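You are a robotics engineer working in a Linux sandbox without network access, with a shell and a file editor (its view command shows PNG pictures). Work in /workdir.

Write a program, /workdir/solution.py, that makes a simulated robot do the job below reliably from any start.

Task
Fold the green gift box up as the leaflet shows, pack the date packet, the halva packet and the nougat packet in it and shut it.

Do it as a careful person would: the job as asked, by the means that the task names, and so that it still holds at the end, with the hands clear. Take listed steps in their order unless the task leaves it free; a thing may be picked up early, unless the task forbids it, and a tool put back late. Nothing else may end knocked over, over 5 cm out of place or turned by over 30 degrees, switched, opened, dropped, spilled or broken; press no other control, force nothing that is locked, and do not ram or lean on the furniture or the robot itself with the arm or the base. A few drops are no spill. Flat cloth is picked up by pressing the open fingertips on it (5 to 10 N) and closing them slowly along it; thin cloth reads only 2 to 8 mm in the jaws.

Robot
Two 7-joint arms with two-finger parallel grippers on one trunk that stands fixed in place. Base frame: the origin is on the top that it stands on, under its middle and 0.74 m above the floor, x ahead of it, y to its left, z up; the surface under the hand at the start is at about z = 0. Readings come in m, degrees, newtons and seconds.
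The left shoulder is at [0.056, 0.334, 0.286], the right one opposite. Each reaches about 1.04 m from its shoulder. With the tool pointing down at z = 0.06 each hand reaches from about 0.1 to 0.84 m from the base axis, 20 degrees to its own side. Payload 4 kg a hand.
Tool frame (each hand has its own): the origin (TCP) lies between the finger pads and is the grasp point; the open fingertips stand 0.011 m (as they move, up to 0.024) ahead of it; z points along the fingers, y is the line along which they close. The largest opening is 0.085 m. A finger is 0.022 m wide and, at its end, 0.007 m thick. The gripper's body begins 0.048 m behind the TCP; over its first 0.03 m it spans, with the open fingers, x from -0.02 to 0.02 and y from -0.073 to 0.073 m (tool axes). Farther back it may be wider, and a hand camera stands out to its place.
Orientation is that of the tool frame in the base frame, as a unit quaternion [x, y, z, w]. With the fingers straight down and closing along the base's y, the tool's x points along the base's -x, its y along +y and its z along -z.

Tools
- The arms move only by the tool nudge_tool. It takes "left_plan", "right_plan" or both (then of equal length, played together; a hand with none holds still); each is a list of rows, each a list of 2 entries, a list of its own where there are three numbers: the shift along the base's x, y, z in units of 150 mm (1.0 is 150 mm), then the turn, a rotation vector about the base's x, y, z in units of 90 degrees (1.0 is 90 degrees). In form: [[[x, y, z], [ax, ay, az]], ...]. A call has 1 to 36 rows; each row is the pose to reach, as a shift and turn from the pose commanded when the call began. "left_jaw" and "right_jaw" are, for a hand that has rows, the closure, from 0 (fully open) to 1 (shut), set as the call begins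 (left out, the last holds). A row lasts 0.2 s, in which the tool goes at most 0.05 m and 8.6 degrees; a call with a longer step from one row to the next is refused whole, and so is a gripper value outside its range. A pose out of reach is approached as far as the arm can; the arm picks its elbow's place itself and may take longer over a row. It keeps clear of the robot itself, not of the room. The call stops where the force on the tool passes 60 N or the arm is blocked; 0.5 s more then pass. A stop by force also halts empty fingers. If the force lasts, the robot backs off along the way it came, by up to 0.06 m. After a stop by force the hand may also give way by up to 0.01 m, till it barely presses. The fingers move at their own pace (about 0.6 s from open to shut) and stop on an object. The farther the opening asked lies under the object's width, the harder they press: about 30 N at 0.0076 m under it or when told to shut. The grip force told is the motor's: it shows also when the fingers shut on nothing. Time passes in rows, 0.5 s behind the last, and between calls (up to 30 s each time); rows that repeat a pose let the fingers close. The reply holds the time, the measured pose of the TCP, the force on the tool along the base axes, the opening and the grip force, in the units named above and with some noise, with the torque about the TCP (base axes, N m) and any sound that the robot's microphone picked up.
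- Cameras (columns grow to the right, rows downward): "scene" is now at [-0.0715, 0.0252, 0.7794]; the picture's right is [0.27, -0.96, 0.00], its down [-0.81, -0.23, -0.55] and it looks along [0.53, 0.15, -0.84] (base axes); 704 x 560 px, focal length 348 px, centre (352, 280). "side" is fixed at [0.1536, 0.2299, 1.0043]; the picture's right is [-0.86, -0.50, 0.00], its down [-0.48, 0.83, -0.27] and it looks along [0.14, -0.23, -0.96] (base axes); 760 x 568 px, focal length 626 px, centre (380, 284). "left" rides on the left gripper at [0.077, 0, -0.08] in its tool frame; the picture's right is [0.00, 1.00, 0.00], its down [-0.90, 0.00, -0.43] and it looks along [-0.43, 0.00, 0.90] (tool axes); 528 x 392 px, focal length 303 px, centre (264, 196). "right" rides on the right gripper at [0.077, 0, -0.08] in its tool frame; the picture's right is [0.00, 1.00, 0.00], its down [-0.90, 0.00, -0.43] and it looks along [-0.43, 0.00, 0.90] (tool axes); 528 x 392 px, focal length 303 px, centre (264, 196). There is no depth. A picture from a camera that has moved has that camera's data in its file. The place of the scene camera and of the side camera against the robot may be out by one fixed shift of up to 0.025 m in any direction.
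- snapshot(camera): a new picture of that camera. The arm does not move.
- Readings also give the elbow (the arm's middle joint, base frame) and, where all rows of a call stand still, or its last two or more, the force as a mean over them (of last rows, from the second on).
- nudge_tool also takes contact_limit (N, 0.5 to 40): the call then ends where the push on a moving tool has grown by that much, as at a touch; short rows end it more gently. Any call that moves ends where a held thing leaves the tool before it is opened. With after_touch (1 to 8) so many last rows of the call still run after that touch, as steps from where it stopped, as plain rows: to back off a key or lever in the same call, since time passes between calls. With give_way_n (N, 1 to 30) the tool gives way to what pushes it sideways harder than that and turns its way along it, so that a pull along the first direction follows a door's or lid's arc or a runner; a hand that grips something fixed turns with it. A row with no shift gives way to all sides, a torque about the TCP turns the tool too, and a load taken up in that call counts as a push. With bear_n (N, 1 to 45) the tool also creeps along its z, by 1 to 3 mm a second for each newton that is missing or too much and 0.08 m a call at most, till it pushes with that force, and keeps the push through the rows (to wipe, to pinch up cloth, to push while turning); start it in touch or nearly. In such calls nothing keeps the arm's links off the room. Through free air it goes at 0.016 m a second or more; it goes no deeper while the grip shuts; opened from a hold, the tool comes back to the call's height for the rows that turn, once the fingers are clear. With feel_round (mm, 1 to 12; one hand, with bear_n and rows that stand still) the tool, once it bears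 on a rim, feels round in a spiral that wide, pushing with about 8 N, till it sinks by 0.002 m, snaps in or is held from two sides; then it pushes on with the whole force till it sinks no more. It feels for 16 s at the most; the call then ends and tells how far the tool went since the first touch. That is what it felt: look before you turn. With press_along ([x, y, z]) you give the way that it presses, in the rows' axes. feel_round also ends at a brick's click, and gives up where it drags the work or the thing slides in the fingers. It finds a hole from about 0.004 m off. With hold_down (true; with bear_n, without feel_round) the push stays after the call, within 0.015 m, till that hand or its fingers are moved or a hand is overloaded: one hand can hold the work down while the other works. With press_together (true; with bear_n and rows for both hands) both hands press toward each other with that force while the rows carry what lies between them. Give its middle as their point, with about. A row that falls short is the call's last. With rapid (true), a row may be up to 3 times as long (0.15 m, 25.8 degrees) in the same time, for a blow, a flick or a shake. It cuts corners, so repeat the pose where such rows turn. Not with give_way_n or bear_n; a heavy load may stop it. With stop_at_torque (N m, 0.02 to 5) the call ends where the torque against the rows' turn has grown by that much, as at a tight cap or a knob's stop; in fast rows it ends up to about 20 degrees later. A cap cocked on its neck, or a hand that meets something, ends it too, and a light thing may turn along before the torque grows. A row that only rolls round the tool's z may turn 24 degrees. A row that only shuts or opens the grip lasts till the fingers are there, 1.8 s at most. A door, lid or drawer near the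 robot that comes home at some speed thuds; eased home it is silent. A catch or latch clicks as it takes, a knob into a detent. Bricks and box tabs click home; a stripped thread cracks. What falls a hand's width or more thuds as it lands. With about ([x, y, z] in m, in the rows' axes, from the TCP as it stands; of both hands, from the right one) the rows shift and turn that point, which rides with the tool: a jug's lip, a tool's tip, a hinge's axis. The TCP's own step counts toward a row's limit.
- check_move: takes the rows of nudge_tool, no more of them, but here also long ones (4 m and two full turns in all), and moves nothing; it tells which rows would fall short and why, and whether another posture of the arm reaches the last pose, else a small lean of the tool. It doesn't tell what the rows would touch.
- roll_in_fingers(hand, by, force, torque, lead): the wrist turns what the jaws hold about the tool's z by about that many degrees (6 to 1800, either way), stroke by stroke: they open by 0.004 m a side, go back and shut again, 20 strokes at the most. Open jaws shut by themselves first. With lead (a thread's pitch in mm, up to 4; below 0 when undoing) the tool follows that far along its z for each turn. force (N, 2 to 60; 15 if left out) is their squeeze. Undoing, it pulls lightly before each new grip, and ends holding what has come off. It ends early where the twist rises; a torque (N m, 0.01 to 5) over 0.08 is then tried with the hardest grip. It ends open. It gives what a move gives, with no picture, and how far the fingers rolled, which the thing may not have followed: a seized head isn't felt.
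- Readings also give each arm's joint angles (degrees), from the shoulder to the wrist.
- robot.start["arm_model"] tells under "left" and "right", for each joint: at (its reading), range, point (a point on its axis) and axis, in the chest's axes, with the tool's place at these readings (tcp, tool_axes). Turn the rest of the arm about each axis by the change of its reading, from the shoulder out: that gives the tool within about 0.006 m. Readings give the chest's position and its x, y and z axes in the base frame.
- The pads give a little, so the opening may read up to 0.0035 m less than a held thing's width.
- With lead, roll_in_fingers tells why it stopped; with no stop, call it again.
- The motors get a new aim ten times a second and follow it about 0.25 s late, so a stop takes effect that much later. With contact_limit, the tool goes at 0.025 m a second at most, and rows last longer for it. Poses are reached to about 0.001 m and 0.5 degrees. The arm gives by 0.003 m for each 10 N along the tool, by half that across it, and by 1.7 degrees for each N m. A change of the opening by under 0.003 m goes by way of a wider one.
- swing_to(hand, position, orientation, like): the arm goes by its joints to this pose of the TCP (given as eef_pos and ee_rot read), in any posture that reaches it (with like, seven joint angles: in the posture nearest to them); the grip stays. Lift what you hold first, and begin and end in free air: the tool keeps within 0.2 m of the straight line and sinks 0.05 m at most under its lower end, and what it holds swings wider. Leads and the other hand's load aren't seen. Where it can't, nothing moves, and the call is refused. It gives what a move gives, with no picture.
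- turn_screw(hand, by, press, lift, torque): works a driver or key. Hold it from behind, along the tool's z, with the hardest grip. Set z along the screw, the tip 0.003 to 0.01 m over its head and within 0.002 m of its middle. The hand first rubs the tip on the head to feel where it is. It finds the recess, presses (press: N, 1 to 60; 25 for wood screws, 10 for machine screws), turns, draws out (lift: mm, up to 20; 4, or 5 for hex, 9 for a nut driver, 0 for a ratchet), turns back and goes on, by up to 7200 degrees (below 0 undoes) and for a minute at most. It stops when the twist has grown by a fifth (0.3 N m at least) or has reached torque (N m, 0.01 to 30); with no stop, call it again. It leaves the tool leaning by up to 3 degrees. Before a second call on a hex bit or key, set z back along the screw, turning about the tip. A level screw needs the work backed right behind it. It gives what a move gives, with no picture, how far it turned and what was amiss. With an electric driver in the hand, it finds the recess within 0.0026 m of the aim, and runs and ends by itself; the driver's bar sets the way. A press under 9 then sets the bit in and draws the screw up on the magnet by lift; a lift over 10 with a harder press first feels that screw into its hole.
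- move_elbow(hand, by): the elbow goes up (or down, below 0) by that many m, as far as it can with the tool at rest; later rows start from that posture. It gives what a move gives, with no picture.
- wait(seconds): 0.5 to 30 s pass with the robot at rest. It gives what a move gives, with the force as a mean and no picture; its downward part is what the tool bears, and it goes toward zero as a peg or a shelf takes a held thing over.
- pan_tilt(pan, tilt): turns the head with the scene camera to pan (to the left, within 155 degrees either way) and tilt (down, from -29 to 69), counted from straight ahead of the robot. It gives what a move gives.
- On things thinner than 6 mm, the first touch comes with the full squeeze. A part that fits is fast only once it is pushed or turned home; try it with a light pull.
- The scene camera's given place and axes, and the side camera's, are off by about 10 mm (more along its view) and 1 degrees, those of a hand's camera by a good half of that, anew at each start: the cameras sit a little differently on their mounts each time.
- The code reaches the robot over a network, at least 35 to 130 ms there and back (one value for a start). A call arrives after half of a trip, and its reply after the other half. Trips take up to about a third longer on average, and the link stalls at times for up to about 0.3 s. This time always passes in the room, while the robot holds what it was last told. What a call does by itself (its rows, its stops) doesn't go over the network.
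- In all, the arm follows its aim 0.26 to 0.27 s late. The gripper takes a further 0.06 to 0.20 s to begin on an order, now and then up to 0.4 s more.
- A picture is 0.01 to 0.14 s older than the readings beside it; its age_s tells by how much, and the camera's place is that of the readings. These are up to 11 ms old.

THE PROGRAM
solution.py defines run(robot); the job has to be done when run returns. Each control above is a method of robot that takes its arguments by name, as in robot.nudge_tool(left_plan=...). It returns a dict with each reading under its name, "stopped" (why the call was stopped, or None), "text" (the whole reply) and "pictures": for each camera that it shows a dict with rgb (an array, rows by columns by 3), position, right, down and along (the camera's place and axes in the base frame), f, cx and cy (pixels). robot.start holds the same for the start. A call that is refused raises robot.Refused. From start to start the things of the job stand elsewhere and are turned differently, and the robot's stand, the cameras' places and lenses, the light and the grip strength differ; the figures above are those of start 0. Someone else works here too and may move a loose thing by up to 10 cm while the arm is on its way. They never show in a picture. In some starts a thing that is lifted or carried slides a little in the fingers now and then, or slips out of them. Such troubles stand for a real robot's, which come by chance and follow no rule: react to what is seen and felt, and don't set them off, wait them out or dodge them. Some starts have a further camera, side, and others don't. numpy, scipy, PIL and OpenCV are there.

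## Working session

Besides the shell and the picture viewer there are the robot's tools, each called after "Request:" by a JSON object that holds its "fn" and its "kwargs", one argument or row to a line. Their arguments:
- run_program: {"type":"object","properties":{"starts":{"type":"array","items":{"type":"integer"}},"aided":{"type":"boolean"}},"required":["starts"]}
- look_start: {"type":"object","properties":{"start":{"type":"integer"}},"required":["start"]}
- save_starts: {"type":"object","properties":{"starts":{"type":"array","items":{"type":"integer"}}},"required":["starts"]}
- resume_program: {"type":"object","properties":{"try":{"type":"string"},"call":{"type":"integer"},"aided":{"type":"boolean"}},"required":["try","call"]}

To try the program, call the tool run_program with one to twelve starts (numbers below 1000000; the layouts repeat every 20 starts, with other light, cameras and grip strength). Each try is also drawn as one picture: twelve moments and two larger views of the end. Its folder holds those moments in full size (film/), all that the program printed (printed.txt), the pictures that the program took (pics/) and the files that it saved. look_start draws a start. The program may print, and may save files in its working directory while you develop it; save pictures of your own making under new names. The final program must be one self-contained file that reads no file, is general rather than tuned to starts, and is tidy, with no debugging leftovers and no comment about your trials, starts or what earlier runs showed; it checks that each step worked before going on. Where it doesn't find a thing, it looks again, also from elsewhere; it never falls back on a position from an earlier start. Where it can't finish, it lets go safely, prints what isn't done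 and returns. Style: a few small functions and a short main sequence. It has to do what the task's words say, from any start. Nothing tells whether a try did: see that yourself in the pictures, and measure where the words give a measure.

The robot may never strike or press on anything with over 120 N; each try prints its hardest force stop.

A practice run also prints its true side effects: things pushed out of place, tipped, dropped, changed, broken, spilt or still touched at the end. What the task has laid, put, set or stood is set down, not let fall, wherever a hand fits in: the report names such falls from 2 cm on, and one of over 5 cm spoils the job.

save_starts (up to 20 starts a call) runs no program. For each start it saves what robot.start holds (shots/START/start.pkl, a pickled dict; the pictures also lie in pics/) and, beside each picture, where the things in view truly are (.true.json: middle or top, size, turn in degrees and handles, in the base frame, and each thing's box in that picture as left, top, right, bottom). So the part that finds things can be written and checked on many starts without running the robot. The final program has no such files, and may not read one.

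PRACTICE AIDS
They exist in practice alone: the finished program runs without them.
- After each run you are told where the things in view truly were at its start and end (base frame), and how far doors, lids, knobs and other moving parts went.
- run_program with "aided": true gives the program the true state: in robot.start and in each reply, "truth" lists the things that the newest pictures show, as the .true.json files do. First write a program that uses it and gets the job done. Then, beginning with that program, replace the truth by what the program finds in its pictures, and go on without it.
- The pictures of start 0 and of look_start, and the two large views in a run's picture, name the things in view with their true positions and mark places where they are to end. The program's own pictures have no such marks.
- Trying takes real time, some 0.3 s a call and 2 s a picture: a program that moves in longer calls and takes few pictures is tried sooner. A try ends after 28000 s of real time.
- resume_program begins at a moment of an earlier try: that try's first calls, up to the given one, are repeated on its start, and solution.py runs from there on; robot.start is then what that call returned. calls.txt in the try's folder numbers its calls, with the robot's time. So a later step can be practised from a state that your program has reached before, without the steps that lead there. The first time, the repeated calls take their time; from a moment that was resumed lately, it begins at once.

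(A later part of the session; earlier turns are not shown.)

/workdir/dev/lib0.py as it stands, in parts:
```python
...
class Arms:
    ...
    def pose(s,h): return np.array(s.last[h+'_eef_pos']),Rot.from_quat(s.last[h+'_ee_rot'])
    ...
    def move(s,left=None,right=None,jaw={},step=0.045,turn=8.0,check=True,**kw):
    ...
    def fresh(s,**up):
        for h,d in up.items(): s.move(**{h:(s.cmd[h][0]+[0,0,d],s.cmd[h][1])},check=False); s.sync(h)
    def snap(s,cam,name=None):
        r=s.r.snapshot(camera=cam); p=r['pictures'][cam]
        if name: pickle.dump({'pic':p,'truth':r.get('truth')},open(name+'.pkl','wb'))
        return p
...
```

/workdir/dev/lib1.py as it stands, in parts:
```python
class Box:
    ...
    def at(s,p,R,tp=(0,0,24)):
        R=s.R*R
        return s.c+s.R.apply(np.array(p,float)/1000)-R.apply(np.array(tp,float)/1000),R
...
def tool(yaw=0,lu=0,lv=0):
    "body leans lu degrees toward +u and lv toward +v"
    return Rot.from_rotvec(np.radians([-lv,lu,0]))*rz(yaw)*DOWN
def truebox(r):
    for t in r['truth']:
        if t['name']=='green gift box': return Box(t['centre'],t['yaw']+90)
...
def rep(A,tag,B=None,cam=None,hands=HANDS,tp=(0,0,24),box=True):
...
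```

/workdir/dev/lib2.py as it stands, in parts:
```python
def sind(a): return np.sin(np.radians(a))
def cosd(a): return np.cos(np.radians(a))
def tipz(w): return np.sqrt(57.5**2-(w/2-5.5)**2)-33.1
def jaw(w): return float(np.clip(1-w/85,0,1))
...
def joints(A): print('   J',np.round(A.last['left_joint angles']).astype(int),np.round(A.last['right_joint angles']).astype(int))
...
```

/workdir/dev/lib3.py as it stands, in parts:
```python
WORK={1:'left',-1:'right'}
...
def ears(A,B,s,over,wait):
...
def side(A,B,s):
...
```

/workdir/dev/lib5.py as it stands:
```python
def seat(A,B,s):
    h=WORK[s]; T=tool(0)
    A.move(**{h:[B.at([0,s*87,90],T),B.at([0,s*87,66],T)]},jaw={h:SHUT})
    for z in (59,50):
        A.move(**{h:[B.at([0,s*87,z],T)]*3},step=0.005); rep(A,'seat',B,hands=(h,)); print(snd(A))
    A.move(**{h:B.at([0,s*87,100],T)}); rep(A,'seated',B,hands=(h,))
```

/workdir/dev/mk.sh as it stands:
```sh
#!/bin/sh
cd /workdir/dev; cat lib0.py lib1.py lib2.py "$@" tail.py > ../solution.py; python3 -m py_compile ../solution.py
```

Request:
{"fn": "resume_program", "kwargs": {
  "try": "028_start0",
  "call": 72,
  "aided": true
}}

```text
start 0: the program ran to its end; ended at 177 s after 8 calls; force stops 0; side effects: gift box is still touched; gift box right roll is still touched; gift box does not stay where it was left; picture: runs/029_start0/film.png
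truly, at the start (base frame, m): green gift box middle [0.296, 0.107, 0.002], turned -93.0 degrees; date packet middle [0.484, 0.315, 0.011], turned 0.0 degrees; green gift box inside top [0.3, 0.107, 0.003], turned -93.0 degrees; halva packet middle [0.55, -0.092, 0.01], turned -25.0 degrees; nougat packet middle [0.166, -0.127, 0.01], turned -169.0 degrees; brass thumb nut middle [0.495, -0.205, 0.007], turned 0.0 degrees; green gift box right lid wing middle [0.466, -0.01, 0.002], turned to 0.0 degrees (shut 90.0, open 0.0); tea glass middle [0.42, -0.28, 0.038], turned 0.0 degrees; green gift box right back ear middle [0.376, -0.018, 0.002], turned to 0.0 degrees (shut 90.0, open 0.0); wooden handle bar middle [0.335, -0.2, 0.007], turned 0.0 degrees; tea glass middle [0.5, -0.285, 0.038], turned 0.0 degrees; green gift box right inner wall middle [0.286, -0.084, 0.002], turned to 0.0 degrees (shut 90.0, open 0.0); green gift box right wall top middle [0.287, -0.053, 0.002], turned to 0.0 degrees (shut 90.0, open 0.0); green gift box left lid wing middle [0.477, 0.206, 0.002], turned to 0.0 degrees (shut 90.0, open 0.0); green gift box right outer wall middle [0.289, -0.02, 0.002], turned to -0.0 degrees (shut 90.0, open 0.0); green gift box left back ear middle [0.388, 0.223, 0.002], turned to 0.0 degrees (shut 90.0, open 0.0)
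truly, at the end (base frame, m): green gift box middle [0.327, 0.043, 0.009], turned -99.0 degrees; green gift box inside top [0.331, 0.042, 0.011], turned -99.0 degrees; halva packet middle [0.55, -0.092, 0.01], turned -25.0 degrees; nougat packet middle [0.166, -0.127, 0.01], turned -169.0 degrees; green gift box right inner wall middle [0.313, -0.05, 0.031], turned to 86.8 degrees (shut 90.0, open 0.0); green gift box right outer wall middle [0.312, -0.057, 0.03], turned to 89.4 degrees (shut 90.0, open 0.0); green gift box right back ear middle [0.348, -0.059, 0.031], turned to 89.4 degrees (shut 90.0, open 0.0); green gift box right wall top middle [0.312, -0.056, 0.059], turned to 92.5 degrees (shut 90.0, open 0.0); green gift box back wall middle [0.388, 0.031, 0.038], turned to 84.8 degrees (shut 90.0, open 0.0); green gift box right front ear middle [0.279, -0.048, 0.03], turned to 89.5 degrees (shut 90.0, open 0.0); green gift box front wall middle [0.267, 0.05, 0.038], turned to 87.2 degrees (shut 90.0, open 0.0); green gift box left outer wall middle [0.346, 0.168, 0.019], turned to 0.2 degrees (shut 90.0, open 0.0); green gift box left wall top middle [0.351, 0.2, 0.022], turned to -0.0 degrees (shut 90.0, open 0.0); green gift box lid middle [0.43, 0.019, 0.107], turned to -40.1 degrees (shut 90.0, open 0.0); green gift box right lid wing middle [0.415, -0.088, 0.099], turned to -0.0 degrees (shut 90.0, open 0.0); green gift box left back ear middle [0.418, 0.145, 0.044], turned to -29.9 degrees (shut 90.0, open 0.0)
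truly, parts that move: green gift box right lid wing turns from 90 (shut) to 0 (open) degrees: 0 at the start, 0 to 0 on the way, -0 at the end; green gift box right back ear turns from 90 (shut) to 0 (open) degrees: 0 at the start, 0 to 90 on the way, 89.4 at the end; green gift box right inner wall turns from 90 (shut) to 0 (open) degrees: 0 at the start, 0 to 101.8 on the way, 86.8 at the end; green gift box right wall top turns from 90 (shut) to 0 (open) degrees: 0 at the start, 0 to 92.5 on the way, 92.5 at the end; green gift box left lid wing turns from 90 (shut) to 0 (open) degrees: 0 at the start, 0 to 0 on the way, -0 at the end; green gift box right outer wall turns from 90 (shut) to 0 (open) degrees: -0 at the start, -0 to 90.4 on the way, 89.4 at the end; green gift box left back ear turns from 90 (shut) to 0 (open) degrees: 0 at the start, -29.9 to 0 on the way, -29.9 at the end; green gift box back wall turns from 90 (shut) to 0 (open) degrees: 84.3 at the start, 84.3 to 84.8 on the way, 84.8 at the end
[0.326 0.045 0.   ] -8.0
174 hold | bw=84 fw=87 l=-40 lbe=-30 rbe=89 rfe=90 riw=88 row=89 rwt=91 | box [ 1 -1 10] 0 t5 l(21.1,291.8,161.1) F(0.1,0.0,-0.1) r(8.3,-39.0,9.5) F(-0.4,2.6,27.2)
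OFF left 16 ['left hand out of reach, approached as far as the arm can: row 8 (row 8: joint 4 at its end (1 is at the shoulder); short by 0.019 m and 1.0 degrees)', "left joints allow a turn about the tool's z of: [120.0, -250.0]"]
```

```bash
cd /workdir/dev; cat >> lib5.py <<'E'
def pinch(A,B,s,w=6,z=25):
    h=WORK[s]; T=tool(0)
    A.move(**{h:[B.at([0,s*94.5,100],T),B.at([0,s*94.5,z],T)]},jaw={h:jaw(30)})
    A.move(**{h:[B.at([0,s*94.5,z],T)]*4},jaw={h:jaw(w)}); rep(A,'pinch w%.1f g%.1f'%(A.last[h+'_opening']*1000,A.last[h+'_gripper_force']),B,hands=(h,))
E
cat > e19.py <<'E'
def run(robot):
    A=Arms(robot); B=truebox(robot.snapshot(camera='side')); A.fresh(left=.01,right=.01); print(B.c,B.yaw)
    pinch(A,B,-1); C=Box((0.37,0.03),-20); A.move(right=C.at([0,-94.5,25],tool(0)),step=0.02,turn=4); rep(A,'moved',C,cam='side'); B=C
    ears(A,B,1); joints(A); side(A,B,1); seat(A,B,1); A.snap('side')
E
./mk.sh lib3.py lib4.py lib5.py e19.py
```

```text
(no output)
```

Request:
{"fn": "resume_program", "kwargs": {
  "try": "028_start0",
  "call": 72,
  "aided": true
}}

```text
start 0: the program ran to its end; ended at 232 s after 36 calls; force stops 0; side effects: gift box right side is still touched; gift box right inner is still touched; picture: runs/030_start0/film.png
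truly, at the start (base frame, m): green gift box middle [0.296, 0.107, 0.002], turned -93.0 degrees; date packet middle [0.484, 0.315, 0.011], turned 0.0 degrees; green gift box inside top [0.3, 0.107, 0.003], turned -93.0 degrees; halva packet middle [0.55, -0.092, 0.01], turned -25.0 degrees; nougat packet middle [0.166, -0.127, 0.01], turned -169.0 degrees; brass thumb nut middle [0.495, -0.205, 0.007], turned 0.0 degrees; green gift box right lid wing middle [0.466, -0.01, 0.002], turned to 0.0 degrees (shut 90.0, open 0.0); tea glass middle [0.42, -0.28, 0.038], turned 0.0 degrees; green gift box right back ear middle [0.376, -0.018, 0.002], turned to 0.0 degrees (shut 90.0, open 0.0); wooden handle bar middle [0.335, -0.2, 0.007], turned 0.0 degrees; tea glass middle [0.5, -0.285, 0.038], turned 0.0 degrees; green gift box right inner wall middle [0.286, -0.084, 0.002], turned to 0.0 degrees (shut 90.0, open 0.0); green gift box right wall top middle [0.287, -0.053, 0.002], turned to 0.0 degrees (shut 90.0, open 0.0); green gift box left lid wing middle [0.477, 0.206, 0.002], turned to 0.0 degrees (shut 90.0, open 0.0); green gift box right outer wall middle [0.289, -0.02, 0.002], turned to -0.0 degrees (shut 90.0, open 0.0); green gift box left back ear middle [0.388, 0.223, 0.002], turned to 0.0 degrees (shut 90.0, open 0.0)
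truly, at the end (base frame, m): green gift box middle [0.369, 0.031, 0.002], turned -110.0 degrees; date packet middle [0.484, 0.315, 0.011], turned 0.0 degrees; green gift box inside top [0.373, 0.03, 0.004], turned -110.0 degrees; nougat packet middle [0.166, -0.127, 0.01], turned -169.0 degrees; green gift box right wall top middle [0.337, -0.058, 0.061], turned to 88.2 degrees (shut 90.0, open 0.0); green gift box right inner wall middle [0.338, -0.055, 0.033], turned to 92.2 degrees (shut 90.0, open 0.0); green gift box right outer wall middle [0.336, -0.061, 0.033], turned to 89.6 degrees (shut 90.0, open 0.0); green gift box right back ear middle [0.37, -0.07, 0.033], turned to 89.5 degrees (shut 90.0, open 0.0); green gift box right front ear middle [0.305, -0.047, 0.032], turned to 89.5 degrees (shut 90.0, open 0.0); green gift box left wall top middle [0.401, 0.121, 0.059], turned to 93.6 degrees (shut 90.0, open 0.0); green gift box left inner wall middle [0.4, 0.117, 0.031], turned to 85.7 degrees (shut 90.0, open 0.0); green gift box left outer wall middle [0.402, 0.124, 0.031], turned to 89.5 degrees (shut 90.0, open 0.0); green gift box left front ear middle [0.369, 0.132, 0.031], turned to 89.5 degrees (shut 90.0, open 0.0); green gift box left lid wing middle [0.505, 0.099, 0.101], turned to -0.0 degrees (shut 90.0, open 0.0); green gift box front wall middle [0.312, 0.052, 0.031], turned to 87.3 degrees (shut 90.0, open 0.0); green gift box back wall middle [0.427, 0.011, 0.031], turned to 85.3 degrees (shut 90.0, open 0.0)
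truly, parts that move: green gift box right lid wing turns from 90 (shut) to 0 (open) degrees: 0 at the start, 0 to 0 on the way, -0 at the end; green gift box right back ear turns from 90 (shut) to 0 (open) degrees: 0 at the start, 0 to 89.5 on the way, 89.5 at the end; green gift box right inner wall turns from 90 (shut) to 0 (open) degrees: 0 at the start, 0 to 92.2 on the way, 92.2 at the end; green gift box right wall top turns from 90 (shut) to 0 (open) degrees: 0 at the start, 0 to 88.4 on the way, 88.2 at the end; green gift box left lid wing turns from 90 (shut) to 0 (open) degrees: 0 at the start, 0 to 0 on the way, -0 at the end; green gift box right outer wall turns from 90 (shut) to 0 (open) degrees: -0 at the start, -0 to 90 on the way, 89.6 at the end; green gift box left back ear turns from 90 (shut) to 0 (open) degrees: 0 at the start, -29.9 to 159 on the way, 89.5 at the end; green gift box lid turns from 90 (shut) to 0 (open) degrees: -40.2 at the start, -40.2 to -40.2 on the way, -40.2 at the end
[0.326 0.045 0.   ] -8.0
173 pinch w9.6 g11.4 | bw=84 fw=87 l=-40 rfe=90 riw=92 row=90 rwt=88 | box [0 0 2] 0 t0 r(0.5,-94.9,22.9) F(0.0,0.1,-0.1)
174 moved |  | box [-1  1  3] 0 t0 l(-86.4,288.9,161.0) F(0.1,0.3,-0.4) r(0.1,-94.8,24.6) F(0.4,0.6,0.8)
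180 over | lbe=-30 lfe=150 | box [-2  0  3] 1 t1 l(-28.2,66.3,17.6) F(0.9,0.5,0.2)
186 free | lfe=85 | box [-1  1  3] 1 t1 l(-34.1,131.3,88.6) F(1.0,-0.3,-0.2)
192 over | lbe=159 | box [0 1 3] 0 t1 l(32.0,63.6,16.5) F(-1.0,1.2,-1.0)
198 free | lbe=91 | box [-1  1  3] 0 t1 l(20.7,140.7,89.3) F(0.3,-0.3,-0.2)
   J [-37  53 -74 118  53  41 137] [ 19  41 -36 116  40  37  78]
206 handover w56.6 | liw=2 low=3 lwt=2 | box [-2 -2  3] 0 t1 l(1.0,231.4,-4.0) F(-0.9,5.9,5.3)
209 80 w56.6 | lfe=88 liw=7 low=74 lwt=8 | box [-1  1  3] 0 t1 l(0.5,128.4,96.7) F(0.5,1.2,0.2)
212 turned w55.9 | liw=4 low=79 lwt=5 | box [-2  0  3] 1 t1 l(0.5,152.0,92.1) F(0.3,0.7,-0.4)
214 75 w56.4 | lfe=90 liw=13 low=90 lwt=58 | box [-1  1  3] 1 t1 l(1.0,86.6,64.9) F(-0.6,2.8,1.4)
215 105 w56.4 | lwt=90 | box [-1  1  3] 1 t1 l(0.3,83.8,41.0) F(0.9,-0.5,2.3)
216 125 w46.9 | liw=28 lwt=93 | box [-1  1  3] 1 t1 l(1.5,76.8,30.1) F(0.1,-0.4,1.1)
218 145 w37.4 | liw=47 lwt=95 | box [-2  2  2] 1 t1 l(0.6,82.5,20.1) F(0.4,-0.8,1.9)
219 160 w28.6 | liw=62 | box [-1  1  3] 0 t0 l(1.0,87.1,12.0) F(-0.2,-2.2,0.5)
220 x15 w23.0 | liw=87 lwt=79 | box [0 1 2] 0 t0 l(1.7,91.7,13.2) F(-0.6,-1.9,4.9)
[]
222 x10 w18.5 | lfe=92 liw=104 lwt=70 | box [0 1 2] 0 t0 l(2.3,94.2,12.6) F(-0.8,-1.2,9.4)
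[]
223 x6 w14.5 | lfe=90 liw=110 | box [0 1 2] 0 t0 l(2.4,96.9,9.4) F(-0.3,-2.7,8.5)
[]
225 x5 w13.1 | liw=100 lwt=80 | box [0 1 2] 0 t0 l(2.5,97.5,7.0) F(-0.2,-1.9,8.2)
['heard: click, click']
226 open w25.1 |  | box [-1  1  2] 0 t1 l(1.2,93.8,9.7) F(0.1,0.3,0.4)
227 up w25.1 |  | box [-1  1  2] 0 t1 l(2.7,91.0,97.1) F(-0.1,0.2,0.3)
230 seat | rbe=90 | box [-1  1  2] 0 t1 l(1.9,87.0,61.3) F(-0.3,-0.6,9.5)
[]
231 seat | liw=86 lwt=95 | box [-1  1  2] 0 t1 l(2.1,86.6,58.7) F(-3.3,0.2,22.5)
[]
232 seated |  | box [-1  1  2] 0 t1 l(0.3,88.3,98.5) F(0.5,-0.4,0.1)
```

```bash
cd /workdir; ls runs/030_start0/pics; tail -3 runs/030_start0/calls.txt
```

```text
097_side.json
097_side.png
103_side.json
103_side.png
132_left.json
132_left.png
137_side.json
137_side.png
106 231.0 s nudge_tool
107 232.0 s nudge_tool
108 232.1 s snapshot
```

View /workdir/runs/030_start0/film.png

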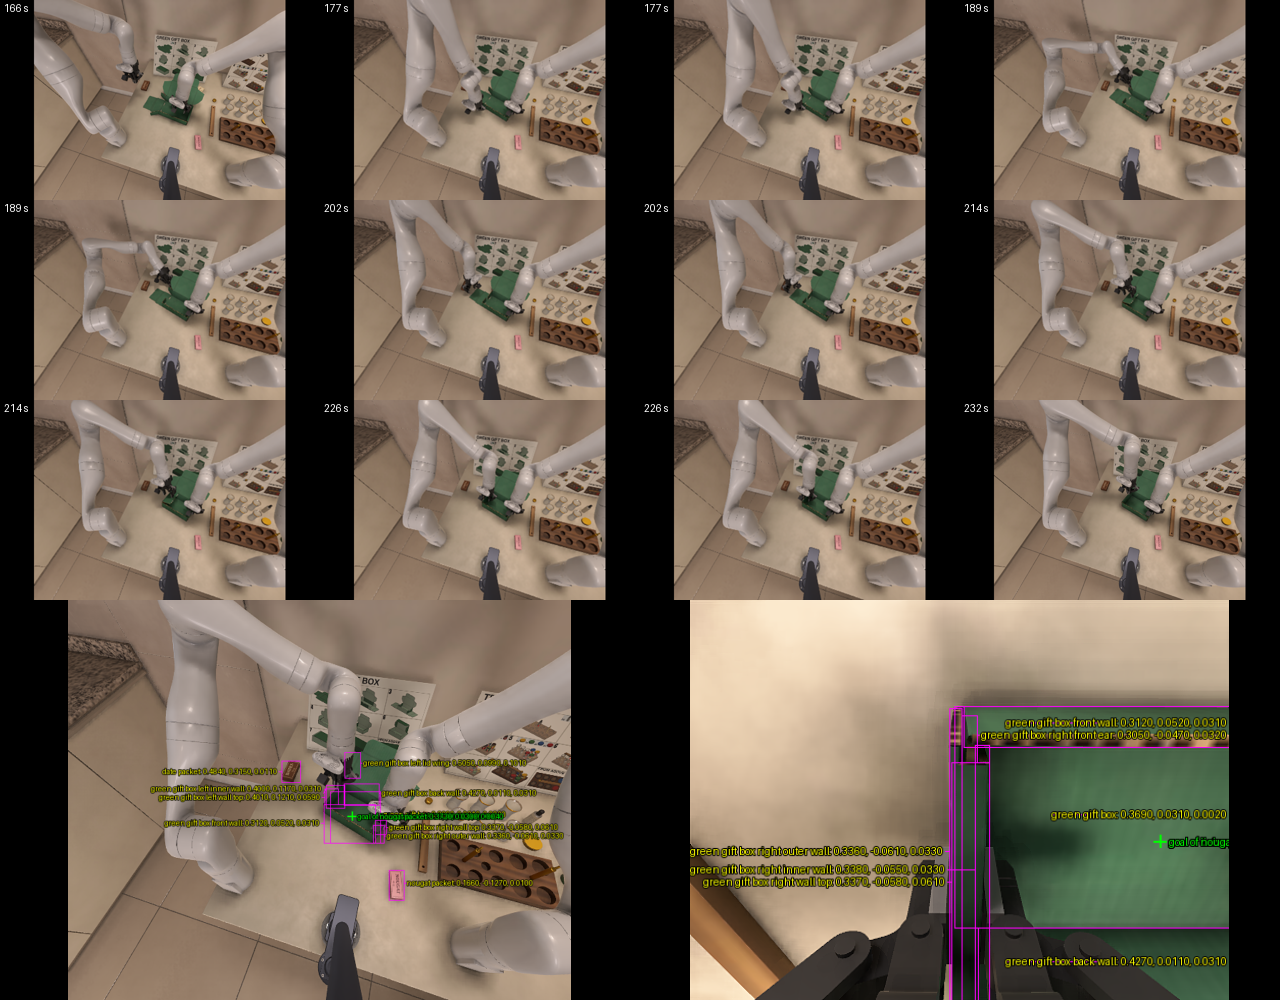

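```bash
cd /workdir/dev; cat > lib6.py <<'E'
V=np.array([0,1.,0])
def lidf(e): return np.array([64,0,59.3]),np.array([cosd(e),0,sind(e)]),np.array([-sind(e),0,cosd(e)])
def jaws(B,tip,b,n,w,cam,side=1):
    z=-b/np.linalg.norm(b); x=np.cross(n,z); x/=np.linalg.norm(x); x*=np.sign(x@cam); y=np.cross(z,x)
    return B.at(tip,Rot.from_matrix(np.c_[x,y,z]),(0,side*np.sign(y@n)*w/2,tipz(w)))
def flap1(A,B,h,v=30,top=115,e1=22):
    def P(e,th,r,w=0):
        O,d,n=lidf(e); _,f,m=lidf(e+th); return jaws(B,O+114.5*d+r*f+v*V,f,m,w,-V,0)
    M=lambda W,**k:A.move(**{h:W},**k); R=lambda t:rep(A,t+' w%.1f'%(A.last[h+'_opening']*1000),B,hands=(h,))
    M([B.at([60,v+40,260],tool(45)),B.at([190,v,250],tool(90,20)),P(45,0,80),P(45,0,26)],jaw={h:jaw(70)}); R('around')
    M([P(45,0,26)]*4,jaw={h:1}); R('pinched')
    M([P(45+(e1-45)*k,top*k,26) for k in np.linspace(0,1,9)]); R('folded'); A.last=A.r.wait(seconds=1)
    M([P(e1+(45-e1)*k,top+(55-top)*k,26) for k in np.linspace(0,1,5)]); R('back')
    M([P(45,55,26)]*3,jaw={h:jaw(40)}); M(P(45,55,70)); R('free')
def squeeze(A,B,h,s,th0,goal,e1=68,r=40,wait=3):
    def P(e,th,r,w,out=0):
        O,d,n=lidf(e)
        C,o,b,cam=(O+114.5*d+30*V,d,d,-V) if s==0 else (O+66*d+87*s*V,s*V,cosd(22)*s*V+sind(22)*d,d)
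        return jaws(B,C+(r*cosd(th)+1.5*sind(th))*o+(r*sind(th)-1.5*cosd(th)-7*(th<85))*n+out*b,b,n,w,cam)
    M=lambda W,**k:A.move(**{h:W},**k); R=lambda t:rep(A,t+' w%.1f'%(A.last[h+'_opening']*1000),B,hands=(h,))
    w=r+4; r0=r-4
    if s==0: M([B.at([200,30,230],tool(90,30)),P(36,th0,r0,w,10),P(36,th0,r0,w)],jaw={h:jaw(w)})
    else: M([B.at([140,s*220,200],tool(180-s*90,10,s*40)),P(32,0,r0,w,50),P(32,0,r0,w)],jaw={h:jaw(w)})
    R('behind')
    M([P(e,t,r0,w) for e,t in ((45,th0),(55,th0+(8 if s==0 else 18)),(e1-4,max(th0+15,45)))],step=0.02); R('swept')
    M([P(e1,t,r,w) for t in (75,90,105)],step=0.02); R('105')
    for th in (120,135,150,goal):
        w=r*sind(th)-1.5*cosd(th)+1.5-2
        M([P(e1,th,r,w)]*2,jaw={h:jaw(w)},step=0.01); R('%d'%th)
    A.last=A.r.wait(seconds=wait); R('held')
    M([P(e1,goal,r,w)]*1,jaw={h:jaw(w)})
    def Q(e,out):
        O,d,n=lidf(e)
        C,o,b,cam=(O+114.5*d+30*V,d,d,-V) if s==0 else (O+66*d+87*s*V,s*V,cosd(22)*s*V+sind(22)*d,d)
        return jaws(B,C-35*o-1.5*n+out*b,b,n,70,cam,-1)
    M([Q(e1,0),Q(55,0),Q(40,0),Q(40,80)],jaw={h:jaw(70)},step=0.02); R('free')
E
cat > e20.py <<'E'
def run(robot):
    A=Arms(robot); A.fresh(left=.06); B=Box((0.27,0.08),0)
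    A.move(right=B.at([0,-94.5,25],tool(0)),left=B.at([60,150,220],tool(0)),step=0.02,turn=4); rep(A,'moved',B,cam='side')
    flap1(A,B,'left'); joints(A); A.snap('side'); squeeze(A,B,'left',0,55,165); joints(A);A.snap('side')
    A.move(left=B.at([200,130,260],tool(90,25,20)))
    squeeze(A,B,'left',1,0,158); joints(A); A.snap('side')
E
./mk.sh lib3.py lib4.py lib5.py lib6.py e20.py
```

```text
(no output)
```

Request:
{"fn": "resume_program", "kwargs": {
  "try": "030_start0",
  "call": 107,
  "aided": true
}}

```text
start 0: the program ran to its end; ended at 241 s after 5 calls; force stops 0; side effects: gift box right side is still touched; gift box right inner is still touched; picture: runs/031_start0/film.png
truly, at the start (base frame, m): green gift box middle [0.296, 0.107, 0.002], turned -93.0 degrees; date packet middle [0.484, 0.315, 0.011], turned 0.0 degrees; green gift box inside top [0.3, 0.107, 0.003], turned -93.0 degrees; halva packet middle [0.55, -0.092, 0.01], turned -25.0 degrees; nougat packet middle [0.166, -0.127, 0.01], turned -169.0 degrees; brass thumb nut middle [0.495, -0.205, 0.007], turned 0.0 degrees; green gift box right lid wing middle [0.466, -0.01, 0.002], turned to 0.0 degrees (shut 90.0, open 0.0); tea glass middle [0.42, -0.28, 0.038], turned 0.0 degrees; green gift box right back ear middle [0.376, -0.018, 0.002], turned to 0.0 degrees (shut 90.0, open 0.0); wooden handle bar middle [0.335, -0.2, 0.007], turned 0.0 degrees; tea glass middle [0.5, -0.285, 0.038], turned 0.0 degrees; green gift box right inner wall middle [0.286, -0.084, 0.002], turned to 0.0 degrees (shut 90.0, open 0.0); green gift box right wall top middle [0.287, -0.053, 0.002], turned to 0.0 degrees (shut 90.0, open 0.0); green gift box left lid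 wing middle [0.477, 0.206, 0.002], turned to 0.0 degrees (shut 90.0, open 0.0); green gift box right outer wall middle [0.289, -0.02, 0.002], turned to -0.0 degrees (shut 90.0, open 0.0); green gift box left back ear middle [0.388, 0.223, 0.002], turned to 0.0 degrees (shut 90.0, open 0.0)
truly, at the end (base frame, m): green gift box middle [0.271, 0.08, 0.003], turned -90.0 degrees; date packet middle [0.484, 0.315, 0.011], turned 0.0 degrees; green gift box inside top [0.275, 0.08, 0.005], turned -90.0 degrees; halva packet middle [0.55, -0.092, 0.01], turned -25.0 degrees; nougat packet middle [0.166, -0.127, 0.01], turned -169.0 degrees; green gift box right wall top middle [0.27, -0.015, 0.062], turned to 88.2 degrees (shut 90.0, open 0.0); green gift box right inner wall middle [0.27, -0.012, 0.033], turned to 92.3 degrees (shut 90.0, open 0.0); green gift box right outer wall middle [0.27, -0.018, 0.033], turned to 89.6 degrees (shut 90.0, open 0.0); green gift box right front ear middle [0.236, -0.015, 0.032], turned to 89.5 degrees (shut 90.0, open 0.0); green gift box tuck flap middle [0.433, 0.08, 0.16], turned to 0.3 degrees (shut 90.0, open 0.0); green gift box front wall middle [0.21, 0.081, 0.032], turned to 87.4 degrees (shut 90.0, open 0.0); green gift box back wall middle [0.332, 0.08, 0.032], turned to 85.4 degrees (shut 90.0, open 0.0); green gift box right lid wing middle [0.375, -0.028, 0.103], turned to -0.0 degrees (shut 90.0, open 0.0); green gift box lid middle [0.375, 0.08, 0.102], turned to -40.2 degrees (shut 90.0, open 0.0); green gift box left lid wing middle [0.376, 0.189, 0.102], turned to -0.0 degrees (shut 90.0, open 0.0); green gift box left inner wall middle [0.271, 0.172, 0.032], turned to 85.4 degrees (shut 90.0, open 0.0)
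truly, parts that move: green gift box right lid wing turns from 90 (shut) to 0 (open) degrees: 0 at the start, 0 to 0 on the way, -0 at the end; green gift box right back ear turns from 90 (shut) to 0 (open) degrees: 0 at the start, 0 to 0 on the way, 0 at the end; green gift box right inner wall turns from 90 (shut) to 0 (open) degrees: 0 at the start, 0 to 92.3 on the way, 92.3 at the end; green gift box right wall top turns from 90 (shut) to 0 (open) degrees: 0 at the start, 0 to 88.4 on the way, 88.2 at the end; green gift box left lid wing turns from 90 (shut) to 0 (open) degrees: 0 at the start, 0 to 0 on the way, -0 at the end; green gift box right outer wall turns from 90 (shut) to 0 (open) degrees: -0 at the start, -0 to 90 on the way, 89.6 at the end; green gift box left back ear turns from 90 (shut) to 0 (open) degrees: 0 at the start, -29.9 to 158.9 on the way, 89.5 at the end; green gift box lid turns from 90 (shut) to 0 (open) degrees: -40.2 at the start, -40.2 to -40.2 on the way, -40.2 at the end
236 moved | bw=85 fw=87 l=-40 liw=85 lwt=94 rfe=90 riw=92 row=90 rwt=88 | box [0 1 3] 0 t0 l(60.8,148.8,218.2) F(0.1,0.2,-0.6) r(0.3,-94.7,24.8) F(-0.3,0.8,-0.3)
OFF left 61 ['left hand out of reach, approached as far as the arm can: row 17 (row 17: joint 6 at its end (1 is at the shoulder); short by 0.012 m and 5.0 degrees)', "left joints allow a turn about the tool's z of: [120.0, -240.0]"]
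```

```bash
cd /workdir; python3 -c "
import pickle,pprint
s=pickle.load(open('shots/0/start.pkl','rb'))
print(s.keys())
for h in ('left','right'):
    m=s['arm_model'][h]
    for k,v in m.items():
        if isinstance(v,list) and isinstance(v[0],dict):
            for j in v: print(j)
        else: print(k,v)
print({k:v for k,v in s['arm_model'].items() if k not in ('left','right')})
"
```

```text
dict_keys(['stopped', 'text', 'time', 'left_eef_pos', 'left_ee_rot', 'left_ft_force', 'left_wrist_torque', 'left_opening', 'left_gripper_force', 'left_joint angles', 'left_elbow', 'right_eef_pos', 'right_ee_rot', 'right_ft_force', 'right_wrist_torque', 'right_opening', 'right_gripper_force', 'right_joint angles', 'right_elbow', 'chest position', 'chest axes', 'head pan, tilt', 'pictures', 'arm_model'])
at [-43.83, 30.95, -69.51, 91.46, 29.49, 78.29, 150.84]
range [[-175.0, 175.0], [-126.0, 126.0], [-175.0, 175.0], [2.0, 145.0], [-175.0, 175.0], [-117.0, 117.0], [-175.0, 175.0]]
point [[0.06, 0.33, -0.1283], [0.0563, 0.3339, 0.0], [0.1299, 0.4134, 0.1805], [0.2058, 0.4832, 0.364], [0.382, 0.3787, 0.325], [0.4725, 0.328, 0.3036], [0.4727, 0.3278, 0.1361]]
axis [[0.0, 0.0, -1.0], [-0.6925, 0.7214, 0.0], [0.371, 0.3562, 0.8576], [0.3371, 0.8089, -0.4817], [0.8556, -0.4767, -0.2019], [0.4869, 0.8735, 0.0005], [0.0012, -0.0001, -1.0]]
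slides [False, False, False, False, False, False, False]
tcp [0.4728, 0.3278, -0.0059]
tool_axes [[-1.0, -0.0004, -0.0012], [-0.0004, 1.0, -0.0001], [0.0012, -0.0001, -1.0]]
at [7.98, 24.08, -30.54, 90.71, 12.85, 68.71, 138.99]
range [[-175.0, 175.0], [-126.0, 126.0], [-175.0, 175.0], [2.0, 145.0], [-175.0, 175.0], [-117.0, 117.0], [-175.0, 175.0]]
point [[0.06, -0.33, -0.1283], [0.0607, -0.3353, 0.0], [0.1466, -0.3297, 0.1921], [0.228, -0.3128, 0.3855], [0.3708, -0.1803, 0.3112], [0.4452, -0.1154, 0.2728], [0.4451, -0.1152, 0.1053]]
axis [[0.0, 0.0, 1.0], [-0.1388, 0.9903, 0.0], [-0.4041, -0.0566, -0.913], [-0.5789, 0.7886, 0.2073], [-0.7032, -0.6115, 0.3628], [-0.6562, 0.7546, 0.0], [-0.0002, -0.0002, 1.0]]
slides [False, False, False, False, False, False, False]
tcp [0.4452, -0.1152, -0.0367]
tool_axes [[-1.0, 0.0, -0.0002], [0.0, 1.0, 0.0002], [0.0002, 0.0002, -1.0]]
{}
```

```bash
cd /workdir/dev; cat > reach.py <<'E'
import numpy as np
def reach(h,pose):
    "wrist distance, least joint 6 over elbow swivels"
    S=np.array([0.058,0.334 if h=='left' else -0.334,0.286]); z=pose[1].apply([0,0,1]); W=pose[0]-0.309*z; d=np.linalg.norm(W-S); a=(W-S)/d
    up=np.array([0,0,1.])-a[2]*a; up/=np.linalg.norm(up); sd=np.cross(a,up)
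    c=np.clip((d*d+.3143**2-.4208**2)/(2*d*.3143),-1,1); s=np.sqrt(1-c*c)
    return d,[np.degrees(np.arccos((c*a-s*(np.cos(p)*up+np.sin(p)*sd))@z)) for p in np.radians([-30,0,30])]
class Fake:
    def __init__(s): s.log=[]; s.last={'left_opening':0,'right_opening':0,'text':''}; s.r=s; s.cmd={}
    def move(s,left=None,right=None,**k):
        for h,w in(('left',left),('right',right)):
            if w is not None:
                for p in (w if isinstance(w,list) else [w]): s.log.append((h,p)); s.cmd[h]=p
    def wait(s,**k): return s.last
    def snap(s,*a): pass
    def show(s,tag):
        for h in('left','right'):
            R=[reach(h,p) for g,p in s.log if g==h]
            if R: print('  ',tag,h,'d %.2f..%.2f j6 %.0f (up %.0f)'%(min(r[0] for r in R),max(r[0] for r in R),max(min(r[1]) for r in R),max(r[1][1] for r in R)))
        s.log=[]
E
cat > lib6.py <<'E'
V=np.array([0,1.,0])
def lidf(e): return np.array([64,0,59.3]),np.array([cosd(e),0,sind(e)]),np.array([-sind(e),0,cosd(e)])
def jaws(B,tip,b,n,w,cam,side=1):
    z=-b/np.linalg.norm(b); x=np.cross(n,z); x/=np.linalg.norm(x); x*=np.sign(x@cam); y=np.cross(z,x)
    return B.at(tip,Rot.from_matrix(np.c_[x,y,z]),(0,side*np.sign(y@n)*w/2,tipz(w)))
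def flap1(A,B,h,v=30,top=115,e1=22):
    def P(e,th,r,w=0):
        O,d,n=lidf(e); _,f,m=lidf(e+th); return jaws(B,O+114.5*d+r*f+v*V,f,m,w,-V,0)
    def K(e,gap=0,up=0):
        O,d,n=lidf(e); _,f,m=lidf(78); return jaws(B,O+165*d-(24-up)*f-gap*m+v*V,f,m,60,-V,-1)
    M=lambda W,**k:A.move(**{h:W},**k); R=lambda t:rep(A,t+' w%.1f'%(A.last[h+'_opening']*1000),B,hands=(h,))
    M([B.at([60,v+40,260],tool(45)),K(45,15,70),K(45,15),K(55),K(65),K(74)],jaw={h:jaw(60)}); R('around')
    for w in (40,20,0):
        O,d,n=lidf(74); _,f,m=lidf(78); M([jaws(B,O+114.5*d+26*f+1.5*(w>0)*-m+v*V,f,m,w,-V,-1)]*2,jaw={h:jaw(w)},step=0.005)
    M([P(74,4,26)]*2); R('pinched')
    M([P(74+(e1-74)*k,4+(top-4)*k,26) for k in np.linspace(0,1,9)]); R('folded'); A.last=A.r.wait(seconds=1)
    M([P(e1+(45-e1)*k,top+(55-top)*k,26) for k in np.linspace(0,1,5)]); R('back')
    M([P(45,55,26)]*3,jaw={h:jaw(40)}); M(P(45,55,70)); R('free')
def squeeze(A,B,h,s,th0,goal,e1=78,r=40,wait=3):
    def fr(e):
        O,d,n=lidf(e); _,D,N=lidf(e1)
        return ((O+114.5*d+30*V,d,n,D,N,-V) if s==0 else (O+66*d+87*s*V,s*V,n,cosd(22)*s*V+sind(22)*D,N,D))
    def P(e,th,r,w,out=0):
        C,o,n,b,N,cam=fr(e)
        return jaws(B,C+(r*cosd(th)+1.5*sind(th))*o+(r*sind(th)-1.5*cosd(th))*n-7*(th<85)*N+out*b,b,N,w,cam)
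    M=lambda W,**k:A.move(**{h:W},**k); R=lambda t:rep(A,t+' w%.1f'%(A.last[h+'_opening']*1000),B,hands=(h,))
    w=r+4; r0=r-4
    if s==0: M([P(35,th0,r0,w,65),P(35,th0,r0,w)],jaw={h:jaw(w)})
    else: M([B.at([140,s*220,220],tool(180-s*90,10,s*40)),P(28,0,r0,w,50),P(28,0,r0,w)],jaw={h:jaw(w)})
    R('behind')
    M([P(e,t,r0,w) for e,t in ((45,th0),(58,th0+(5 if s==0 else 22)),(e1-6,max(th0+12,50)))],step=0.02); R('swept')
    M([P(e1,t,r,w) for t in (75,90,105)],step=0.02); R('105')
    for th in (120,135,150,goal):
        w=r*sind(th)-1.5*cosd(th)+1.5-2
        M([P(e1,th,r,w)]*2,jaw={h:jaw(w)},step=0.01); R('%d'%th)
    A.last=A.r.wait(seconds=wait); R('held')
    def Q(e,out,w,deep=35):
        C,o,n,b,N,cam=fr(e); return jaws(B,C-deep*o-1.5*n+out*b,b,N,w,cam,-1)
    for w in (35,60): M([Q(e1,0,w)]*2,jaw={h:jaw(w)},step=0.008)
    M([Q(e1,0,60,10),Q(60,0,60,10),Q(43,0,60,10),Q(43,70,60,10)],step=0.02); R('free')
E
cat > dry.py <<'E'
import sys
exec(''.join(open('lib%d.py'%i).read() for i in range(7)))
from reach import *
rep=lambda *a,**k:None
for c,y in(((.27,.08),0),((.27,.2),0)):
    B=Box(c,y); A=Fake(); print(c,y)
    flap1(A,B,'left'); A.show('flap1'); squeeze(A,B,'left',0,55,165); A.show('flap2'); squeeze(A,B,'left',1,0,158); A.show('wing'); squeeze(A,B,'right',-1,0,158); A.show('wing')
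E
python3 dry.py; sed -i 's/tool(90,25,20)/tool(90,10,20)/' e20.py; ./mk.sh lib3.py lib4.py lib5.py lib6.py e20.py
```

```text
(0.27, 0.08) 0
   flap1 left d 0.26..0.57 j6 81 (up 81)
   flap2 left d 0.44..0.59 j6 83 (up 83)
   wing left d 0.31..0.48 j6 73 (up 82)
   wing right d 0.29..0.45 j6 57 (up 71)
(0.27, 0.2) 0
   flap1 left d 0.17..0.53 j6 79 (up 79)
   flap2 left d 0.39..0.56 j6 81 (up 81)
   wing left d 0.36..0.54 j6 86 (up 92)
   wing right d 0.33..0.46 j6 47 (up 68)
```

Request:
{"fn": "resume_program", "kwargs": {
  "try": "030_start0",
  "call": 107,
  "aided": true
}}

```text
start 0: the program ran to its end; ended at 295 s after 39 calls; force stops 0; side effects: gift box right side is still touched; gift box right inner is still touched; picture: runs/032_start0/film.png
truly, at the start (base frame, m): green gift box middle [0.296, 0.107, 0.002], turned -93.0 degrees; date packet middle [0.484, 0.315, 0.011], turned 0.0 degrees; green gift box inside top [0.3, 0.107, 0.003], turned -93.0 degrees; halva packet middle [0.55, -0.092, 0.01], turned -25.0 degrees; nougat packet middle [0.166, -0.127, 0.01], turned -169.0 degrees; brass thumb nut middle [0.495, -0.205, 0.007], turned 0.0 degrees; green gift box right lid wing middle [0.466, -0.01, 0.002], turned to 0.0 degrees (shut 90.0, open 0.0); tea glass middle [0.42, -0.28, 0.038], turned 0.0 degrees; green gift box right back ear middle [0.376, -0.018, 0.002], turned to 0.0 degrees (shut 90.0, open 0.0); wooden handle bar middle [0.335, -0.2, 0.007], turned 0.0 degrees; tea glass middle [0.5, -0.285, 0.038], turned 0.0 degrees; green gift box right inner wall middle [0.286, -0.084, 0.002], turned to 0.0 degrees (shut 90.0, open 0.0); green gift box right wall top middle [0.287, -0.053, 0.002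], turned to 0.0 degrees (shut 90.0, open 0.0); green gift box left lid wing middle [0.477, 0.206, 0.002], turned to 0.0 degrees (shut 90.0, open 0.0); green gift box right outer wall middle [0.289, -0.02, 0.002], turned to -0.0 degrees (shut 90.0, open 0.0); green gift box left back ear middle [0.388, 0.223, 0.002], turned to 0.0 degrees (shut 90.0, open 0.0)
truly, at the end (base frame, m): green gift box middle [0.268, 0.08, 0.004], turned -90.0 degrees; date packet middle [0.484, 0.315, 0.011], turned 0.0 degrees; green gift box inside top [0.272, 0.08, 0.006], turned -90.0 degrees; halva packet middle [0.55, -0.092, 0.01], turned -25.0 degrees; nougat packet middle [0.166, -0.127, 0.01], turned -169.0 degrees; green gift box right wall top middle [0.266, -0.015, 0.062], turned to 88.0 degrees (shut 90.0, open 0.0); green gift box right inner wall middle [0.267, -0.012, 0.034], turned to 92.4 degrees (shut 90.0, open 0.0); green gift box right outer wall middle [0.267, -0.018, 0.033], turned to 89.6 degrees (shut 90.0, open 0.0); green gift box right front ear middle [0.233, -0.015, 0.032], turned to 89.5 degrees (shut 90.0, open 0.0); green gift box left lid wing middle [0.335, 0.186, 0.123], turned to 30.1 degrees (shut 90.0, open 0.0); green gift box right lid wing middle [0.346, -0.027, 0.121], turned to -0.0 degrees (shut 90.0, open 0.0); green gift box back wall middle [0.327, 0.081, 0.035], turned to 86.2 degrees (shut 90.0, open 0.0); green gift box front wall middle [0.206, 0.08, 0.03], turned to 87.4 degrees (shut 90.0, open 0.0); green gift box lid middle [0.345, 0.081, 0.119], turned to -15.5 degrees (shut 90.0, open 0.0); green gift box left wall top middle [0.265, 0.176, 0.062], turned to 93.7 degrees (shut 90.0, open 0.0); green gift box left outer wall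 middle [0.266, 0.179, 0.033], turned to 89.5 degrees (shut 90.0, open 0.0)
truly, parts that move: green gift box right lid wing turns from 90 (shut) to 0 (open) degrees: 0 at the start, 0 to 0 on the way, -0 at the end; green gift box right back ear turns from 90 (shut) to 0 (open) degrees: 0 at the start, 0 to 0 on the way, 0 at the end; green gift box right inner wall turns from 90 (shut) to 0 (open) degrees: 0 at the start, 0 to 92.6 on the way, 92.4 at the end; green gift box right wall top turns from 90 (shut) to 0 (open) degrees: 0 at the start, 0 to 88.2 on the way, 88 at the end; green gift box left lid wing turns from 90 (shut) to 0 (open) degrees: 0 at the start, 0 to 57.7 on the way, 30.1 at the end; green gift box right outer wall turns from 90 (shut) to 0 (open) degrees: -0 at the start, -0 to 90.5 on the way, 89.6 at the end; green gift box left back ear turns from 90 (shut) to 0 (open) degrees: 0 at the start, 0 to 0 on the way, 0 at the end; green gift box right front ear turns from 90 (shut) to 0 (open) degrees: 89.5 at the start, 89.5 to 90 on the way, 89.5 at the end
236 moved | bw=85 fw=87 l=-40 liw=85 lwt=94 rfe=90 riw=92 row=90 rwt=88 | box [0 1 3] 0 t0 l(60.9,149.1,217.8) F(0.0,0.4,-0.8) r(0.4,-94.4,24.4) F(-0.2,0.4,-0.1)
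240 around w61.1 | l=-13 | box [0 0 3] 0 t0 l(76.7,28.3,194.3) F(0.7,-0.2,-0.4)
245 pinched w2.9 | tf=4 | box [0 0 3] 0 t0 l(102.2,28.5,193.6) F(-0.1,0.1,0.2)
249 folded w2.9 | l=-61 tf=114 | box [-1  1  3] 0 t2 l(153.4,27.4,120.2) F(-0.8,-1.9,2.5)
253 back w3.1 | l=-38 tf=54 | box [-1  1  4] 0 t2 l(141.8,28.4,165.2) F(-1.4,-2.5,0.5)
255 free w39.9 | l=-35 | box [-1  0  3] 0 t2 l(134.4,27.4,207.8) F(0.8,0.1,-0.5)
   J [ -6  22 -57 107  30  58  26] [ 28  41 -41 118  45  37  81]
257 behind w43.8 |  | box [-1  0  3] 0 t2 l(188.3,28.9,152.9) F(0.1,0.5,0.4)
259 swept w43.8 | l=-11 tf=63 | box [-1  0  3] 0 t2 l(103.4,28.6,185.3) F(1.4,-0.4,0.1)
260 105 w43.8 | l=-0 tf=102 | box [-1  0  3] 0 t2 l(70.6,28.8,164.6) F(0.5,-2.0,4.5)
261 120 w35.6 | l=-2 tf=120 | box [0 0 2] 0 t1 l(68.8,29.1,157.6) F(0.2,-0.2,7.1)
262 135 w29.1 | l=-7 tf=135 | box [-1  0  2] 0 t0 l(69.3,29.9,147.5) F(-0.2,-0.4,4.0)
264 150 w21.5 | tf=151 | box [-1  0  2] 0 t1 l(72.2,29.9,140.4) F(0.9,-0.7,3.0)
265 165 w12.3 | tf=165 | box [-1  0  2] 0 t0 l(76.1,29.7,136.2) F(0.4,0.7,3.9)
268 held w12.3 |  | box [-1  0  2] 0 t0 l(75.9,29.9,136.0) F(1.2,-0.0,4.1)
274 free w60.4 | l=-25 tf=79 | box [0 0 3] 0 t0 l(127.4,29.3,198.6) F(0.0,-1.3,0.5)
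   J [ -5  37 -56  90  22  78  36] [ 28  41 -41 118  44  38  81]
278 behind w44.6 | low=90 | box [0 0 3] 0 t0 l(151.5,120.6,81.6) F(-0.5,-0.2,-0.4)
280 swept w44.6 | l=-3 llw=13 | box [-4  0  6] 2 t1 l(89.1,109.4,124.2) F(1.1,1.7,-0.4)
282 105 w44.1 | l=-4 llw=16 tf=83 | box [-22  -3   7] 13 t2 l(64.4,77.6,126.7) F(4.4,3.4,-0.5)
283 120 w34.8 | llw=23 | box [-21  -4   6] 11 t2 l(63.9,69.4,126.6) F(4.4,7.4,-0.3)
284 135 w28.4 | llw=36 | box [-18  -5   6] 10 t2 l(67.4,61.6,126.7) F(2.8,7.9,0.2)
285 150 w21.3 | llw=48 | box [-15  -6   5] 8 t2 l(70.8,56.5,125.9) F(2.8,9.9,0.7)
286 158 w16.1 | llw=56 | box [-13  -6   5] 6 t2 l(73.2,54.0,125.8) F(3.3,11.4,1.6)
290 held w16.1 | llw=58 | box [-13  -6   5] 6 t2 l(73.2,53.9,125.8) F(3.4,10.6,1.5)
295 free w60.7 | l=-16 llw=30 | box [-2  0  4] 0 t2 l(91.0,136.5,132.3) F(0.1,0.1,-0.2)
   J [-72  79 -69 118   8  48  90] [ 28  41 -41 118  45  38  81]
```

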